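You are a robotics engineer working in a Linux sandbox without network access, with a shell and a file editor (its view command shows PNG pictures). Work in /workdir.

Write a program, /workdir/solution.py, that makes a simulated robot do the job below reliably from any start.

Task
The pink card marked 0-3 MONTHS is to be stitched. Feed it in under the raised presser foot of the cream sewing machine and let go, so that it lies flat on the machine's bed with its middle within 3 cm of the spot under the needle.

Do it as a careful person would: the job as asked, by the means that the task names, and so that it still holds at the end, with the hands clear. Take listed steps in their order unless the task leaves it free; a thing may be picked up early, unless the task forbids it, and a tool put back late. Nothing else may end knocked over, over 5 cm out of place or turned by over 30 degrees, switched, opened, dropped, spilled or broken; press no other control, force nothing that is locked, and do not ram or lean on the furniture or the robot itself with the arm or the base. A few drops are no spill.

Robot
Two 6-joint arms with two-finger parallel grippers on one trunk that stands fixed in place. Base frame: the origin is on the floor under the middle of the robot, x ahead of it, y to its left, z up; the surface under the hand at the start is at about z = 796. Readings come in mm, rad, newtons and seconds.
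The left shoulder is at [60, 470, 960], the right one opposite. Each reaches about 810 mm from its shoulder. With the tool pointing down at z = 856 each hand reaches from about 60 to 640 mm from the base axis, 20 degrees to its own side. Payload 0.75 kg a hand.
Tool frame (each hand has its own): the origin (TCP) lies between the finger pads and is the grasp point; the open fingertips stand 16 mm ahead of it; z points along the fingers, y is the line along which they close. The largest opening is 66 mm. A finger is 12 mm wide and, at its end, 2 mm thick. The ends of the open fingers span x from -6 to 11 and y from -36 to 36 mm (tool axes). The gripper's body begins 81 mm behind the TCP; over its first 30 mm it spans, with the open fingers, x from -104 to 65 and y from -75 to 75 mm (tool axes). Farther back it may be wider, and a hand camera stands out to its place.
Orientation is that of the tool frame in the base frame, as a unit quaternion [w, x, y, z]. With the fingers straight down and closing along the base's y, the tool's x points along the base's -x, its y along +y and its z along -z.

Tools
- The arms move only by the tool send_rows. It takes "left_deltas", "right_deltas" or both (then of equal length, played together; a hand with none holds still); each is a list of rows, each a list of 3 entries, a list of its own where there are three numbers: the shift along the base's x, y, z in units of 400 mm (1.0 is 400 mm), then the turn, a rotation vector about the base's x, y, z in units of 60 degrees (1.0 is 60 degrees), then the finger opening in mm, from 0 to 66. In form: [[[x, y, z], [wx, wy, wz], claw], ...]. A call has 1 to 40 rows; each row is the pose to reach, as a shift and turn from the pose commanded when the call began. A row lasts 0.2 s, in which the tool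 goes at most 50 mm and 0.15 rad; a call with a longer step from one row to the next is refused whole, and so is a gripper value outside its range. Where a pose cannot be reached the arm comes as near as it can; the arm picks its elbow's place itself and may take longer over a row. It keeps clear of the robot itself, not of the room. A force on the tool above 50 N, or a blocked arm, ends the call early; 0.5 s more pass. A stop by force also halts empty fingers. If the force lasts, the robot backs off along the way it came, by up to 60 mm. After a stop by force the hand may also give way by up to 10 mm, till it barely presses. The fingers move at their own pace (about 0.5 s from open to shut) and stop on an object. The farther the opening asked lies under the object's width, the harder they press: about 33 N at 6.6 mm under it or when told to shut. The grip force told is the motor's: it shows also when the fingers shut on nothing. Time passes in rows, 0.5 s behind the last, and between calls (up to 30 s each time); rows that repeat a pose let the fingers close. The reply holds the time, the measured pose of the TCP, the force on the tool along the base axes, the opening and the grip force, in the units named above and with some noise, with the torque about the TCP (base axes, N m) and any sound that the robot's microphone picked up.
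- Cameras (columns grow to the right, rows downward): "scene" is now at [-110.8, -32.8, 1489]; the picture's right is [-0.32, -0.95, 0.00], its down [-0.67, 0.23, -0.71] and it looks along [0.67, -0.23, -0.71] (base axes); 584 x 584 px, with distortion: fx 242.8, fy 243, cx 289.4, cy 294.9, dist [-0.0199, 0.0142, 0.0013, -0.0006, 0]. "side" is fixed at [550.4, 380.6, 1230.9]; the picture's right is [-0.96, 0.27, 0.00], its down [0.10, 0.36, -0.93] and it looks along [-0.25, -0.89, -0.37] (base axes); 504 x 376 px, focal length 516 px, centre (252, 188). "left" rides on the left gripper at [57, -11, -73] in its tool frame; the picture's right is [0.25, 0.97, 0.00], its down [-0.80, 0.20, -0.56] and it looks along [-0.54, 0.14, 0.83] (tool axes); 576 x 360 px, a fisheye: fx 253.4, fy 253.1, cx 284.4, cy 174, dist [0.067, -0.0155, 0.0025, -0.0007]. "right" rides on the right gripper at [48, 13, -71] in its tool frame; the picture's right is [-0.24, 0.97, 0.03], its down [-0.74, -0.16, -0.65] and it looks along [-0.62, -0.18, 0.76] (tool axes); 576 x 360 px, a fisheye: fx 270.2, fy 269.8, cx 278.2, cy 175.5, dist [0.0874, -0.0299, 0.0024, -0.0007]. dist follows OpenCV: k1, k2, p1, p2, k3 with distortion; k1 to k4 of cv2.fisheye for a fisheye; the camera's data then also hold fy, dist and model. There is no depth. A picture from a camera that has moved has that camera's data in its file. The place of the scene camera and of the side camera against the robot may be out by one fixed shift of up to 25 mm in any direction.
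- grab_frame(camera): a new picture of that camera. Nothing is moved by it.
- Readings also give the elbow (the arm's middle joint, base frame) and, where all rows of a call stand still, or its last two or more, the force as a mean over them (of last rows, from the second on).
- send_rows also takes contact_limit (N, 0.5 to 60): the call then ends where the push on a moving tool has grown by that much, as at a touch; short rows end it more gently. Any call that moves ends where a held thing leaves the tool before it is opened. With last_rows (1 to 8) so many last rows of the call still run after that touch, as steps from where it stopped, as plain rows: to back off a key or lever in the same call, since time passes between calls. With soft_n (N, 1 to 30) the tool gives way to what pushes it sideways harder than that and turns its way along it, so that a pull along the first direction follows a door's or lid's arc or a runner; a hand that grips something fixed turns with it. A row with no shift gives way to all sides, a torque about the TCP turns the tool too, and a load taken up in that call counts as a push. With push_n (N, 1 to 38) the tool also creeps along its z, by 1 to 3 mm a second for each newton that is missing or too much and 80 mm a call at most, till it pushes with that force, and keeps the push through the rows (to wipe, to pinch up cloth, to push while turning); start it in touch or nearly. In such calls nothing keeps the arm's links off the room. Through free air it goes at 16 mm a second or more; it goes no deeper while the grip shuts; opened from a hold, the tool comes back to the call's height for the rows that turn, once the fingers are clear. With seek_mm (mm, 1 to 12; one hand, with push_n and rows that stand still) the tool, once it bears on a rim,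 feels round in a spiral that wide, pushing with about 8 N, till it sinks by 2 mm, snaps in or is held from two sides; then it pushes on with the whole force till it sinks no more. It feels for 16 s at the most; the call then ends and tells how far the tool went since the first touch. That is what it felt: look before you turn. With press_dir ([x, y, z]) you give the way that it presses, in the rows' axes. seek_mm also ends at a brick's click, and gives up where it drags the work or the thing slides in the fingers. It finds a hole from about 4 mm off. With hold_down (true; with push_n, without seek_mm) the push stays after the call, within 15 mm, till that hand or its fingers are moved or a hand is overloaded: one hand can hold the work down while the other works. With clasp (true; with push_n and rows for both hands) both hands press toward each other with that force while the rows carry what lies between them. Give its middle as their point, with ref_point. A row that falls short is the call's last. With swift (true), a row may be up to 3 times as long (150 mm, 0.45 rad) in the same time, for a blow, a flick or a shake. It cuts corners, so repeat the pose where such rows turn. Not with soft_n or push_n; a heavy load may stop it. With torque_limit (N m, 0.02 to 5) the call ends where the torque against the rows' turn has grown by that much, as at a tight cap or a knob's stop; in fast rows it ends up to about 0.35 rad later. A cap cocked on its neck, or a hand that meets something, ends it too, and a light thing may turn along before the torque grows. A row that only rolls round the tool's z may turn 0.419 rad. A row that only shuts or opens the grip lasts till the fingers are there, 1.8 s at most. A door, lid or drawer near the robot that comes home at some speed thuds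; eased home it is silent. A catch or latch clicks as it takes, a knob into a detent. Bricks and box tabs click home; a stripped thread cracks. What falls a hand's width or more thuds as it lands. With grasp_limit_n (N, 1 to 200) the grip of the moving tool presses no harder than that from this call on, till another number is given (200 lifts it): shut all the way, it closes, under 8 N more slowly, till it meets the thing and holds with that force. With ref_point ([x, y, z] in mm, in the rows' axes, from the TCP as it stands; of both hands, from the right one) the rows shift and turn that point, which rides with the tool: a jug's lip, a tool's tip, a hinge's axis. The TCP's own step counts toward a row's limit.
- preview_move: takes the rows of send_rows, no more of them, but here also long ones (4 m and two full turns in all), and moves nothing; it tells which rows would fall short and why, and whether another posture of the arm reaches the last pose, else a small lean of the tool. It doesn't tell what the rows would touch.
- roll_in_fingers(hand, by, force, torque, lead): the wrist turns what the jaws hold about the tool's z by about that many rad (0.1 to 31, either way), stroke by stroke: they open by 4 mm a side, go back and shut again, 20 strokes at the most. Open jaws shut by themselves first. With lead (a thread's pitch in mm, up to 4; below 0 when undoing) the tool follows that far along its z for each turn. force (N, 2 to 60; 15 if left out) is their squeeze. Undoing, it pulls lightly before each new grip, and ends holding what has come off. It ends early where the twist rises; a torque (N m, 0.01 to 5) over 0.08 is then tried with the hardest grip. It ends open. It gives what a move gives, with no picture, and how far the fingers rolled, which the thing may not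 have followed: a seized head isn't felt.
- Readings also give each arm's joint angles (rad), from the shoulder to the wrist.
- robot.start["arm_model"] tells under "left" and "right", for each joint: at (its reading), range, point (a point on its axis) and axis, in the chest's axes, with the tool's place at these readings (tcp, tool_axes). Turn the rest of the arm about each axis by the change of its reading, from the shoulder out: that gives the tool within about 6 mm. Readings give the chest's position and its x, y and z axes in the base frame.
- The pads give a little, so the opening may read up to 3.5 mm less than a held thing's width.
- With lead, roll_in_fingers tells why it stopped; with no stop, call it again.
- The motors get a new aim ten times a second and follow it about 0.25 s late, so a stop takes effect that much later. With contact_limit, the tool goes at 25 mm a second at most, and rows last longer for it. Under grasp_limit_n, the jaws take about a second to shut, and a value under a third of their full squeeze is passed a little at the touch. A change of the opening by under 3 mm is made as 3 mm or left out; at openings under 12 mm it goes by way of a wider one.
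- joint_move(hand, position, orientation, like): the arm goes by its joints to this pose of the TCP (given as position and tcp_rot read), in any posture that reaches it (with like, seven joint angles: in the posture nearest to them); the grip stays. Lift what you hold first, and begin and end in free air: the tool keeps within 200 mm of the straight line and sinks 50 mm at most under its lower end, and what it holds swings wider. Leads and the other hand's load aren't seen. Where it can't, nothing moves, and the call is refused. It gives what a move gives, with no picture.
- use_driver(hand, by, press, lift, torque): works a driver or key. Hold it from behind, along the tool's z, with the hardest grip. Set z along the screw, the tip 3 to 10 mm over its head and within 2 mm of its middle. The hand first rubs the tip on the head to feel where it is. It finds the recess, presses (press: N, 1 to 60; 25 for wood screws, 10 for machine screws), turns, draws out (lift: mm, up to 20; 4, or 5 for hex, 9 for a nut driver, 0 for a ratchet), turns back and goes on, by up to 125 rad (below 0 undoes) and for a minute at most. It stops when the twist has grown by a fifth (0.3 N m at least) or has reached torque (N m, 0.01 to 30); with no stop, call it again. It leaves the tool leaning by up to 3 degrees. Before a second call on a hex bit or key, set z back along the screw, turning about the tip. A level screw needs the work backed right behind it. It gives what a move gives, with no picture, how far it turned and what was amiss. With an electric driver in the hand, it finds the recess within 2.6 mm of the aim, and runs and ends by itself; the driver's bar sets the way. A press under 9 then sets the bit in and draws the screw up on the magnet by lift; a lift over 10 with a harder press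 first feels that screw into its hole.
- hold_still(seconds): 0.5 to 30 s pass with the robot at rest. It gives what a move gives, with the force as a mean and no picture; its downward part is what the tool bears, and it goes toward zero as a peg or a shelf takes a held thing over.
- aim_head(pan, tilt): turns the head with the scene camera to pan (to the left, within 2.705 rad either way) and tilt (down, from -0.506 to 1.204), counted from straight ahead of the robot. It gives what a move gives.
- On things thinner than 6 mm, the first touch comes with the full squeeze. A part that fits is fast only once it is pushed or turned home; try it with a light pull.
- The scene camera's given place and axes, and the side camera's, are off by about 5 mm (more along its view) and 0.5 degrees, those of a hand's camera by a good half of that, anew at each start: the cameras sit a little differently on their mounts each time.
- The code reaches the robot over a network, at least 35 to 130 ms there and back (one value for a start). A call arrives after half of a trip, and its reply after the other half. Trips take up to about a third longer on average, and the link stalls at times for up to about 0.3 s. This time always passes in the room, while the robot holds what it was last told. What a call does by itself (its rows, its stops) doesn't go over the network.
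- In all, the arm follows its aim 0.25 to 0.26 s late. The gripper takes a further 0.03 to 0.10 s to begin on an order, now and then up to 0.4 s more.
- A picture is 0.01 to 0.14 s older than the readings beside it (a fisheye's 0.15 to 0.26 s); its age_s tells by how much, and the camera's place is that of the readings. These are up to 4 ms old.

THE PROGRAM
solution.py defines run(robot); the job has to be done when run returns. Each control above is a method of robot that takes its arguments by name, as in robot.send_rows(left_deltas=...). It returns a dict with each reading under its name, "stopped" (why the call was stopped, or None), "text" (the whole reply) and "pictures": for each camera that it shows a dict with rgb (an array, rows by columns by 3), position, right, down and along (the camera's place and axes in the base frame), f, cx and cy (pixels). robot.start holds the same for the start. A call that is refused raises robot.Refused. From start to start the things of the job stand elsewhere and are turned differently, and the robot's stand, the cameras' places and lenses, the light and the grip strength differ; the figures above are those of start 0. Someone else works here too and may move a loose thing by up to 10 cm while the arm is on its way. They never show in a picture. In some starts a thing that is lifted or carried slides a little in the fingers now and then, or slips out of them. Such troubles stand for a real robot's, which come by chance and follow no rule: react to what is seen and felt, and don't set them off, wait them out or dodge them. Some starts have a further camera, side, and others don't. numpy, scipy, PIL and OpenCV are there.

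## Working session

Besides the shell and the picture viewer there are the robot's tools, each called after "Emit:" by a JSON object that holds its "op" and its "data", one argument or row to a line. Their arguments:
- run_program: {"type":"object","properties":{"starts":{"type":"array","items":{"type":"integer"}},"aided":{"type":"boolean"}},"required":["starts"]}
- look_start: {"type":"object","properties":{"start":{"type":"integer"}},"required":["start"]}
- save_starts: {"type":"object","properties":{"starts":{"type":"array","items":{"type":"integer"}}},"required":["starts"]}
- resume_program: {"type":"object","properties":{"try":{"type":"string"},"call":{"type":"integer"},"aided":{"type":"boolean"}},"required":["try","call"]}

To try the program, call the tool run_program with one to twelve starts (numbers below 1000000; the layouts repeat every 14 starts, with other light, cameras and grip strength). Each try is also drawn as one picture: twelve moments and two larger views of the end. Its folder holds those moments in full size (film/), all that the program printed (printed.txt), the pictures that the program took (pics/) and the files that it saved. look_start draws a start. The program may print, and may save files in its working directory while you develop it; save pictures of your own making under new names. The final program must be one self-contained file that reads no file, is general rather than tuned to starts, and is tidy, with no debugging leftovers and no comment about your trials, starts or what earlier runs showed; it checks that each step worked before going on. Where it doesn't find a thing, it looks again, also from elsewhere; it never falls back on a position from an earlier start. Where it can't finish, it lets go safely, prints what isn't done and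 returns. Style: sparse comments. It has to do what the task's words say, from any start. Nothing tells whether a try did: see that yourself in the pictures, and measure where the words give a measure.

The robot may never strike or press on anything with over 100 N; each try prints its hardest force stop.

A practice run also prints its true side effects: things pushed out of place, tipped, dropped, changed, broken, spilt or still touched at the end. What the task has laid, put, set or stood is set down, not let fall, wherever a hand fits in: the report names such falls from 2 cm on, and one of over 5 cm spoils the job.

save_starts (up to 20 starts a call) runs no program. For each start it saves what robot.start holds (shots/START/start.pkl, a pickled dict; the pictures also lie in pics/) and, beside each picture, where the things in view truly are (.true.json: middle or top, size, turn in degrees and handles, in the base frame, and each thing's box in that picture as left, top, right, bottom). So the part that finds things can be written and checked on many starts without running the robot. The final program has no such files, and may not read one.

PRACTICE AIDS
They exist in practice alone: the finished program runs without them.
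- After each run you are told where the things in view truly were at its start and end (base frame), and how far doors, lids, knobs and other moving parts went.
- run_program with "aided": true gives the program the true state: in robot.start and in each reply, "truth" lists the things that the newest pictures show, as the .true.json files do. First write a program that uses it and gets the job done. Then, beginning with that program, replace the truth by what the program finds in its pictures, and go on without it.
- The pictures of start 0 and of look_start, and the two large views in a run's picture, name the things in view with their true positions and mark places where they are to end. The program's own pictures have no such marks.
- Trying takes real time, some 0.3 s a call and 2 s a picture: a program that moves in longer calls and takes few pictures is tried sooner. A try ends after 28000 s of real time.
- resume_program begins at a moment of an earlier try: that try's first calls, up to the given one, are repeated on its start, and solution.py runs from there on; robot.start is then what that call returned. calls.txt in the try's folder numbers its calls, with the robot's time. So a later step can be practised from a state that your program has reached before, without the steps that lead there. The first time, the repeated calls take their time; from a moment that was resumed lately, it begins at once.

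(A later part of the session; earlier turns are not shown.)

View /workdir/m1.png

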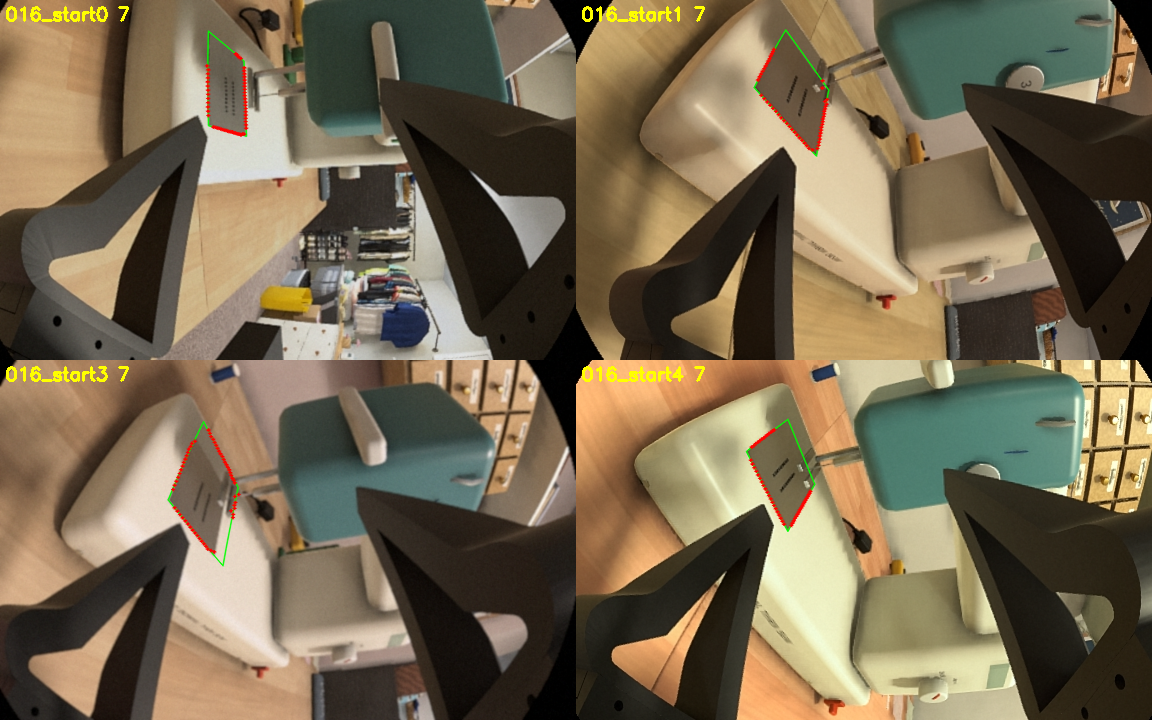

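```bash
cd /workdir/dev; ls; cat mk.sh; wc -l p*.py; cat p1_view.py p2_find.py
```

```text
b1.py
bak1
bak2
base.py
calib.pkl
calib.py
calib2.py
calib3.py
cam.py
col.py
core.py
e1.py
e2.py
e3.py
e4.py
feeds.py
mk.sh
mont.py
ov.py
ov2.py
p1_view.py
p2_find.py
p3_arm.py
p4_plan.py
p5_job.py
pnp.py
replay.py
res.py
slides.py
t_fp.py
t_lag.py
t_plan.py
t_plate.py
t_scene.py
t_things.py
tail.py
#!/bin/sh
cd /workdir/dev
cat p1_view.py p2_find.py p3_arm.py p4_plan.py p5_job.py > core.py
if [ "$1" = final ]; then cp core.py ../solution.py; else cat core.py tail.py | sed "s/FILM_CAMS/\"$1\".split()/" > ../solution.py; fi
python -c "import sys; sys.path.insert(0,'/workdir'); import solution" && wc -l ../solution.py
  141 p1_view.py
  269 p2_find.py
  289 p3_arm.py
  257 p4_plan.py
  297 p5_job.py
   27 pnp.py
 1280 total
"""Slide the pink card over the bench's edge, take it by its faces and feed it under the presser foot."""
import copy
import itertools

import cv2
import numpy as np
from scipy import ndimage
from scipy.optimize import least_squares
from scipy.spatial.transform import Rotation

UP = np.array([0.0, 0.0, 1.0])


class Setback(Exception):
    """A step did not work; the scene has to be looked at again."""


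def unit(v):
    return v / np.maximum(np.linalg.norm(v, axis=-1, keepdims=True), 1e-9)


def turn_z(degrees):
    return Rotation.from_euler("z", degrees, degrees=True).as_matrix()


def turn_by(degrees):
    return Rotation.from_rotvec(degrees, degrees=True).as_matrix()


def heading(v):
    return np.degrees(np.arctan2(v[1], v[0]))


def wrap(degrees, period=360):
    return (degrees + period / 2) % period - period / 2


def box_distance(local, half):
    """Signed distance of points from a box about the origin."""
    over = np.abs(local) - half
    return np.linalg.norm(np.maximum(over, 0), axis=-1) + np.minimum(over.max(-1), 0)


class Place:
    """A level frame: an origin and a heading in degrees."""

    def __init__(self, origin, yaw):
        self.origin, self.yaw, self.axes = np.array(origin, float), float(yaw), turn_z(yaw)

    def local(self, points):
        return (points - self.origin) @ self.axes

    def world(self, points):
        return self.origin + np.asarray(points, float) @ self.axes.T


# ---------------------------------------------------------------- cameras

class View:
    """A picture with its lens model and pose."""

    def __init__(self, picture):
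        self.rgb = np.asarray(picture["rgb"], np.float32)
        self.origin = np.array(picture["position"], float)
        self.axes = np.array([picture["right"], picture["down"], picture["along"]], float).T
        self.focal = np.array([picture["f"], picture.get("fy", picture["f"])], float)
        self.centre = np.array([picture["cx"], picture["cy"]], float)
        self.dist = np.array(picture.get("dist", np.zeros(5)), float)
        self.fisheye = picture.get("model") == "fisheye"

    def moved(self, shift, turn=(0, 0, 0), about=None):
        view, rot = copy.copy(self), turn_by(turn)
        about = self.origin if about is None else about
        view.origin, view.axes = about + shift + rot @ (self.origin - about), rot @ self.axes
        return view

    def _distort(self, m):
        k, r2 = self.dist, (m * m).sum(-1, keepdims=True)
        if self.fisheye:
            return m * (1 + r2 * (k[0] + r2 * (k[1] + r2 * (k[2] + r2 * k[3]))))
        tangent = k[[3, 2]]
        return m * (1 + r2 * (k[0] + r2 * (k[1] + r2 * k[4])) + 2 * (m @ tangent)[..., None]) + r2 * tangent

    def pixels(self, points):
        c = (np.asarray(points, float) - self.origin) @ self.axes
        if self.fisheye:
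            m = unit(c[..., :2]) * np.minimum(np.arccos(unit(c)[..., 2:]), 1.5)
        else:
            m = c[..., :2] / np.maximum(c[..., 2:], 1.0)
        return self._distort(m) * self.focal + self.centre

    def rays(self, pixels):
        seen = (np.asarray(pixels, float) - self.centre) / self.focal
        m = seen.copy()
        for _ in range(12):
            m += 0.85 * (seen - self._distort(m))
        r = np.linalg.norm(m, axis=-1, keepdims=True)
        parts = [unit(m) * np.sin(r), np.cos(r)] if self.fisheye else [m, np.ones_like(r)]
        return unit(np.concatenate(parts, -1)) @ self.axes.T

    def on_level(self, pixels, z):
        rays = self.rays(pixels)
        return self.origin + rays * (z - self.origin[2]) / np.minimum(rays[..., 2:], -0.02)

    def shows(self, pixels, margin=2):
        size = np.array(self.rgb.shape[1::-1])
        return ((pixels >= margin) & (pixels <= size - 1 - margin)).all(-1)

    def colours(self, pixels):
        """Colours at a grid of pixel places."""
        return cv2.remap(self.rgb, np.float32(pixels), None, cv2.INTER_LINEAR, borderMode=cv2.BORDER_REPLICATE)

    def chroma(self):
        """Log ratios of red and of blue to green."""
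        log = np.log(cv2.GaussianBlur(self.rgb, (0, 0), 0.9) + 8)
        return log[..., 0] - log[..., 1], log[..., 2] - log[..., 1]


def blobs(mask, least):
    mask = cv2.morphologyEx(np.uint8(mask), cv2.MORPH_OPEN, np.ones((3, 3), np.uint8))
    found = cv2.findContours(mask, cv2.RETR_EXTERNAL, cv2.CHAIN_APPROX_NONE)[0]
    return [np.float32(c[:, 0]) for c in found if cv2.contourArea(c) >= least]


def sharpen_outline(view, contour):
    """Sub-pixel rim of a blob, and each point's trust, which is low where something dark may hide the rest."""
    smooth = ndimage.gaussian_filter1d(contour, 1.5, axis=0, mode="wrap")
    along = unit(np.roll(smooth, -2, 0) - np.roll(smooth, 2, 0))
    out = along[:, ::-1] * [1, -1] * np.sign(cv2.contourArea(contour, True))
    keep = slice(None, None, 1 + len(contour) // 200)
    points, out = smooth[keep], out[keep]
    steps = np.arange(-2.5, 3.6, 0.5)
    strip = view.colours(points[:, None] + steps[:, None] * out[:, None])
    inner, outer = strip[:, :2].mean(1), strip[:, -2:].mean(1)
    # Brightness counts less than hue, because of print and shadows.
    axis, grey = inner - outer, unit(inner)
    axis -= 0.9 * grey * (axis * grey).sum(1, keepdims=True)
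    share = np.einsum("nsc,nc->ns", strip - outer[:, None], axis) / (((inner - outer) * axis).sum(1)[:, None] + 1e-3)
    rim = points + out * (steps[0] - 0.25 + 0.5 * np.clip(share, -0.2, 1.2).sum(1))[:, None]
    hidden = (outer[:, 0] < 0.45 * np.median(inner[:, 0])) | ~view.shows(points, 3)
    return rim, np.where(hidden, 0.3, 1.0)


# ---------------------------------------------------------------- finding things
# Proportions in mm at scale 1; the scale itself is measured in each run.

CARD = np.array([60.0, 36.0])       # half length and half width
CARD_THICK = 2.4
BENCH_HEIGHT = 810.0                # only a first guess of the scale is taken from it
BED_HEIGHT = 65.8
PLATE = np.array([37.5, 33.0])      # the needle plate, halves
PLATE_BEHIND = 11.5                 # its middle lies this far behind the needle
HEAD, HEAD_MIDDLE = np.array([49.0, 33.0, 66.0]), np.array([10.0, 3.0, 140.0])
BED_FRONT, BED_LEFT = 69.5, 66.5    # from the needle to the bed's sides
DECK_FRONT, DECK_TOP = 182.0, 833.0  # the robot's own base plate
CORNERS = np.array([[1, 1], [-1, 1], [-1, -1], [1, -1]])


def rectangle(half):
    return np.c_[CORNERS * half, np.zeros(4)]


class Outline:
    """A four-cornered shape fitted to rim points; shape(x) gives its corners, x is expected within spread of 0."""

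    def __init__(self, view, rim, trust, shape, spread, thick=0.0, first=None):
        rays, spread = view.rays(rim), np.array(spread, float)

        def gaps(x):
            corners = shape(x) - view.origin
            after = np.roll(corners, -1, 0)
            normals = unit(np.cross(corners, after))
            normals *= -np.sign(normals @ corners.mean(0))[:, None]
            rise = thick * np.abs(normals[:, 2]) / np.linalg.norm(corners + after, axis=1)
            return (rays @ normals.T - rise).max(1) * view.focal[0]

        def errors(x, width):
            gap = gaps(x)
            gap = np.sign(gap) * width * np.sqrt(np.log1p((gap / width) ** 2))
            return np.r_[gap * np.where(gap < 0, trust, 1.0), x / spread]

        x = np.zeros(len(spread)) if first is None else first
        for width in (12.0, 3.0, 0.8):
            x = least_squares(errors, x, args=(width,), x_scale=spread, max_nfev=25).x
        self.x, self.rim, gap = x, rim, gaps(x)
        near = 1.0 + len(rim) / 250
        corners = shape(x)
        share = np.linspace(0.05, 0.95, 10)[:, None]
        marks = view.pixels(corners[:, None] * (1 - share) + np.roll(corners, -1, 0)[:, None] * share)
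        apart = np.linalg.norm(marks[:, :, None] - rim, axis=-1)
        self.sides = ((apart < 1.2 + near) & (np.abs(gap) < near)).any(-1).mean(-1)
        self.score = self.sides.mean() - 2 * np.mean(gap > 2 * near)
        self.pinned = min(self.sides[0::2].max(), self.sides[1::2].max()) >= 0.35


def pink_rims(view, fits):
    """Rims of the pink blobs that pass the test fits(contour), cut out at several colour levels."""
    red, blue = view.chroma()
    bright = cv2.GaussianBlur(view.rgb[..., 0], (0, 0), 0.9)
    seen = set()
    for low_red, low_blue in itertools.product((0.17, 0.27, 0.4), (-0.17, -0.09, -0.02, 0.06)):
        mask = (red > low_red) & (red < 1.15) & (blue > low_blue) & (blue < red) & (bright > 40)
        mask &= bright > 0.45 * cv2.dilate(bright * mask, np.ones((15, 15), np.uint8))
        mask = cv2.morphologyEx(np.uint8(mask), cv2.MORPH_CLOSE, np.ones((3, 3), np.uint8))
        for contour in blobs(mask, 60):
            key = cv2.boundingRect(contour)
            if key not in seen and fits(contour):
                seen.add(key)
                yield sharpen_outline(view, contour)


def flat_box(view, pixels, z):
    """Middle and heading, length and width of what the pixels cover on a level."""
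    middle, (a, b), angle = cv2.minAreaRect(np.float32(view.on_level(pixels, z)[:, :2]))
    return Place([*middle, z], wrap(angle + 90 * (b > a), 180)), max(a, b), min(a, b)


def has_print(view, card, scale):
    grid = np.stack(np.meshgrid(np.linspace(-45, 45, 24), np.linspace(-27, 27, 19), [0.0], indexing="ij"), -1)
    bands = view.colours(view.pixels(card.world(grid[:, :, 0] * scale)))[..., 0].mean(0)
    return bands.min() < 0.93 * np.median(bands)


def find_cards(view, z, scale, free_size=False, guess=None):
    """What might be the card lying flat at height z, the best first: (fit, place, scale)."""
    slack, found = 1.6 if free_size else 1.25, []

    def fits(contour):
        box, length, width = flat_box(view, contour, z)
        return (150 < box.origin[0] < 1200 and abs(box.origin[1]) < 1000
                and 50 < length / scale < 125 * slack and 25 < width / scale < 75 * slack)

    for rim, trust in pink_rims(view, fits):
        box, length, _ = flat_box(view, rim, z)
        size = length / (2 * CARD[0]) if free_size else scale
        near = guess is not None and np.linalg.norm(guess.origin - box.origin) < 60
        for first in [box, Place([*guess.origin[:2], z], guess.yaw)] if near else [box]:
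            def place(x):
                return Place(first.origin + [x[0], x[1], 0], first.yaw + x[2])

            fit = Outline(view, rim, trust, lambda x: place(x).world(rectangle(CARD * (size + x[3]))),
                          [30, 30, 30, 0.2 if free_size else 0.006], CARD_THICK)
            if fit.pinned and (not free_size or has_print(view, place(fit.x), size + fit.x[3])):
                found.append((fit, place(fit.x), size + fit.x[3]))
    return sorted(found, key=lambda f: -f[0].score)


def in_fingers(pose, points):
    """Points given ahead of the shut fingertips, to their left and above them, in the base frame."""
    return pose[0] + (np.asarray(points)[:, [1, 2, 0]] + [0, 0, TIP]) @ pose[1].T


def find_held(view, arm, held, scale):
    """The card's place in the plane of the shut fingers, counted from their tips, or None."""
    pose = arm.pose()

    def place(x):
        return Place(held.origin + [x[0], x[1], 0], held.yaw + x[2])

    def shape(x):
        return in_fingers(pose, place(x).world(rectangle(CARD * scale)))

    expected = view.pixels(shape(np.zeros(3)))

    def fits(contour):
        return np.linalg.norm(contour.mean(0) - expected.mean(0)) < 0.7 * np.ptp(expected, axis=0).max()

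    found = [Outline(view, rim, trust * ~arm.hides(view, rim), shape, [8, 8, 8], CARD_THICK)
             for rim, trust in pink_rims(view, fits)]
    fit = max(found, key=lambda f: f.score, default=None)
    if fit is None or fit.score < 0.3 or box_distance(place(fit.x).local(np.zeros(3))[:2], CARD * scale) > 8:
        return None
    return place(fit.x)


def pink_at_fingers(view, pose):
    """Whether a hand's camera shows something pink reaching out from between the shut fingertips."""
    red, blue = view.chroma()
    pink = np.float32((red > 0.25) & (red < 1.15) & (blue > -0.12) & (blue < red) & (view.rgb[..., 0] > 50))
    columns = [view.pixels(in_fingers(pose, [(ahead, 0, up) for up in range(-9, 10)])) for ahead in (4, 7, 10, 13, 16)]
    return np.sum(cv2.remap(pink, np.float32(columns), None, cv2.INTER_LINEAR).max(1) > 0.5) >= 3


def find_bench(view, card):
    """The bench's front edge near the card, as a frame whose x points in over the top."""
    depth, width = np.meshgrid(np.arange(90.0, -420, -1), np.linspace(-380, 380, 77), indexing="ij")

    def steps(yaw):
        frame = Place(card.origin - UP * CARD_THICK / 2, yaw)
        pixels = view.pixels(frame.world(np.dstack([depth, width, 0 * depth])))
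        log = np.log(view.colours(pixels) + 10)
        usable = view.shows(pixels) & (view.on_level(pixels, DECK_TOP)[..., 0] > DECK_FRONT + 20)
        step = np.median((log[:-4] - log[4:]) * usable[4:, :, None], axis=1)
        return np.linalg.norm(step, axis=1), step.sum(1), frame

    yaw = max(np.arange(-20, 20.1, 1.0), key=lambda a: steps(a)[0].max())
    yaw = max(yaw + np.arange(-1, 1.1, 0.2), key=lambda a: (steps(a)[0] ** 2).sum())
    size, darker, frame = steps(yaw)
    strongest = int(size.argmax())
    if size[strongest] < 0.2:
        return None
    # The strongest step is mostly the lower edge of the front face; the top's edge is the first step before it.
    peaks = (size == ndimage.maximum_filter1d(size, 13)) & (size > 0.1) & (darker > 0)
    top = next((i for i in range(max(strongest - 65, 0), strongest) if peaks[i]), strongest)
    return Place(frame.world([depth[top + 2, 0], 0, 0]), yaw)


def find_plate(view, machine, scale, reach, turns):
    """Search round the expected place for the dark needle plate on the light bed: (contrast, machine)."""
    step, found = 1.5, []
    span = np.arange(-reach - 50, reach + 50.1, step)
    grid = np.dstack([*np.meshgrid(span, span, indexing="ij"), np.zeros((len(span),) * 2)])
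    for turn in turns:
        frame = Place(machine.world([PLATE_BEHIND * scale, 0, 0]), machine.yaw + turn)
        log = np.log(view.colours(view.pixels(frame.world(grid * scale))).min(-1) + 10)
        contrasts = []
        for axis, sign in itertools.product((0, 1), (1, -1)):
            strips = ndimage.uniform_filter(log, np.roll([3, int(1.7 * PLATE[1 - axis] / step)], axis))
            outer, inner = (np.roll(strips, -sign * round((PLATE[axis] + d) / step), axis) for d in (4, -4))
            contrasts.append(outer - inner)
        score = np.tanh(np.array(contrasts) / 0.4)
        score = 0.5 * (score.mean(0) + np.sort(score, 0)[1]) - 2 * (np.abs(grid).max(-1) > reach)
        best = np.unravel_index(score.argmax(), score.shape)
        found.append((score[best], Place(frame.world((grid[best] - [PLATE_BEHIND, 0, 0]) * scale), frame.yaw)))
    return max(found, key=lambda f: f[0])


def plate_corners(machine, scale):
    return machine.world((rectangle(PLATE) + [PLATE_BEHIND, 0, 0]) * scale)


def plate_rim(view, machine, scale, reach):
    """Points where the picture turns lighter across the plate's expected sides."""
    corners = plate_corners(machine, scale)
    share = np.linspace(0.1, 0.9, 20)[:, None]
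    marks = view.pixels(corners[:, None] * (1 - share) + np.roll(corners, -1, 0)[:, None] * share)
    out = unit(np.gradient(marks, axis=1))[..., ::-1] * [1, -1]
    marks, out = marks.reshape(-1, 2), out.reshape(-1, 2)
    out *= np.sign(((marks - marks.mean(0)) * out).sum(1, keepdims=True))
    steps = np.arange(-reach, reach + 0.1, 0.2)
    grey = view.colours(marks[:, None] + steps[:, None] * out[:, None]).mean(-1)
    rise = ndimage.gaussian_filter1d(grey, 4, axis=1, order=1, mode="nearest")
    rim = marks + steps[rise.argmax(1)][:, None] * out
    return rim[(rise.max(1) > 0.25 * np.median(rise.max(1))) & view.shows(rim)]


def teal_mask(view):
    red, blue = view.chroma()
    return (red < -0.16) & (blue > 0.7 * red) & (blue < 0.25) & (view.rgb[..., 1] > 25)


def plate_in_sight(view, machine, scale):
    """Whether a grey plate shows there, with the light bed round it."""
    ring = np.array([p for p in itertools.product((-1, -0.5, 0, 0.5), (-1, -0.5, 0, 0.5, 1)) if max(map(abs, p)) == 1])
    inner, outer = (view.colours(view.pixels(machine.world(
        np.c_[ring * (PLATE + d) + [PLATE_BEHIND, 0], np.zeros(len(ring))] * scale))[None])[0].mean(-1) for d in (-8, 9))
    ratio = inner / (outer + 1)
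    return np.mean((ratio > 0.27) & (ratio < 0.92)) >= 0.8


def find_machine(view, bench, scale):
    """The spot under the needle, from the teal head and the needle plate under it."""
    z, found = bench.origin[2] + BED_HEIGHT * scale, []
    for contour in blobs(teal_mask(view), 60):
        middle = view.on_level((contour.min(0) + contour.max(0)) / 2, z + HEAD_MIDDLE[2] * scale)
        hull = np.array(list(itertools.product((-1, 1), repeat=3))) * HEAD * scale @ bench.axes.T
        expected = cv2.contourArea(cv2.convexHull(np.float32(view.pixels(middle + hull))))
        if 50 < bench.local(middle)[0] < 550 and cv2.contourArea(contour) > 0.4 * expected:
            guess = Place(middle - bench.axes @ HEAD_MIDDLE * scale, bench.yaw)
            contrast, machine = find_plate(view, guess, scale, 36, range(-18, 19, 6))
            if contrast > 0.3 and plate_in_sight(view, machine, scale):
                found.append((contrast, machine))
    if not found:
        return None
    machine = max(found, key=lambda f: f[0])[1]

    def place(x):
        return Place(machine.origin + [x[0], x[1], 0], bench.yaw + x[2])

    rim = plate_rim(view, machine, scale, 2.0)
    fit = Outline(view, rim, 1.0, lambda x: plate_corners(place(x), scale), [10, 10, 3])
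    return place(fit.x)


def find_posts(view, bench, machine, scale):
    """Where other teal things stand on the bench."""
    posts = []
    for contour in blobs(teal_mask(view), 60):
        cover = view.on_level(contour, bench.origin[2])
        foot = cover[np.linalg.norm(cover - view.origin, axis=1).argmin()]
        foot = foot + 30 * scale * unit((foot - view.origin) * [1, 1, 0])
        if 40 < bench.local(foot)[0] < 600 and machine.local(foot)[1] > 0:
            if cv2.pointPolygonTest(contour, view.pixels(machine.world(HEAD_MIDDLE * scale)).tolist(), True) < -8:
                posts.append(Place(foot, bench.yaw))
    return posts


def reconcile(eye, card, scale, offset, sight):
    """Weigh the head's place of the card against a hand's, which is off by offset and was seen along sight.

    Gives the shift of the head's camera, the card's height and the scale."""
    def place(x):
        return card + x[:3] + x[3] * (card - eye)

    def errors(x):
        return np.r_[x[:3] / 13, (place(x) - card - offset - x[4] * sight) / 9, (x[4] - x[3]) / 0.025,
                     (place(x)[2] - BENCH_HEIGHT * scale * (1 + x[4])) / 9]

    x = least_squares(errors, np.zeros(5)).x
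    return x[:3], place(x)[2], scale * (1 + x[4])
```

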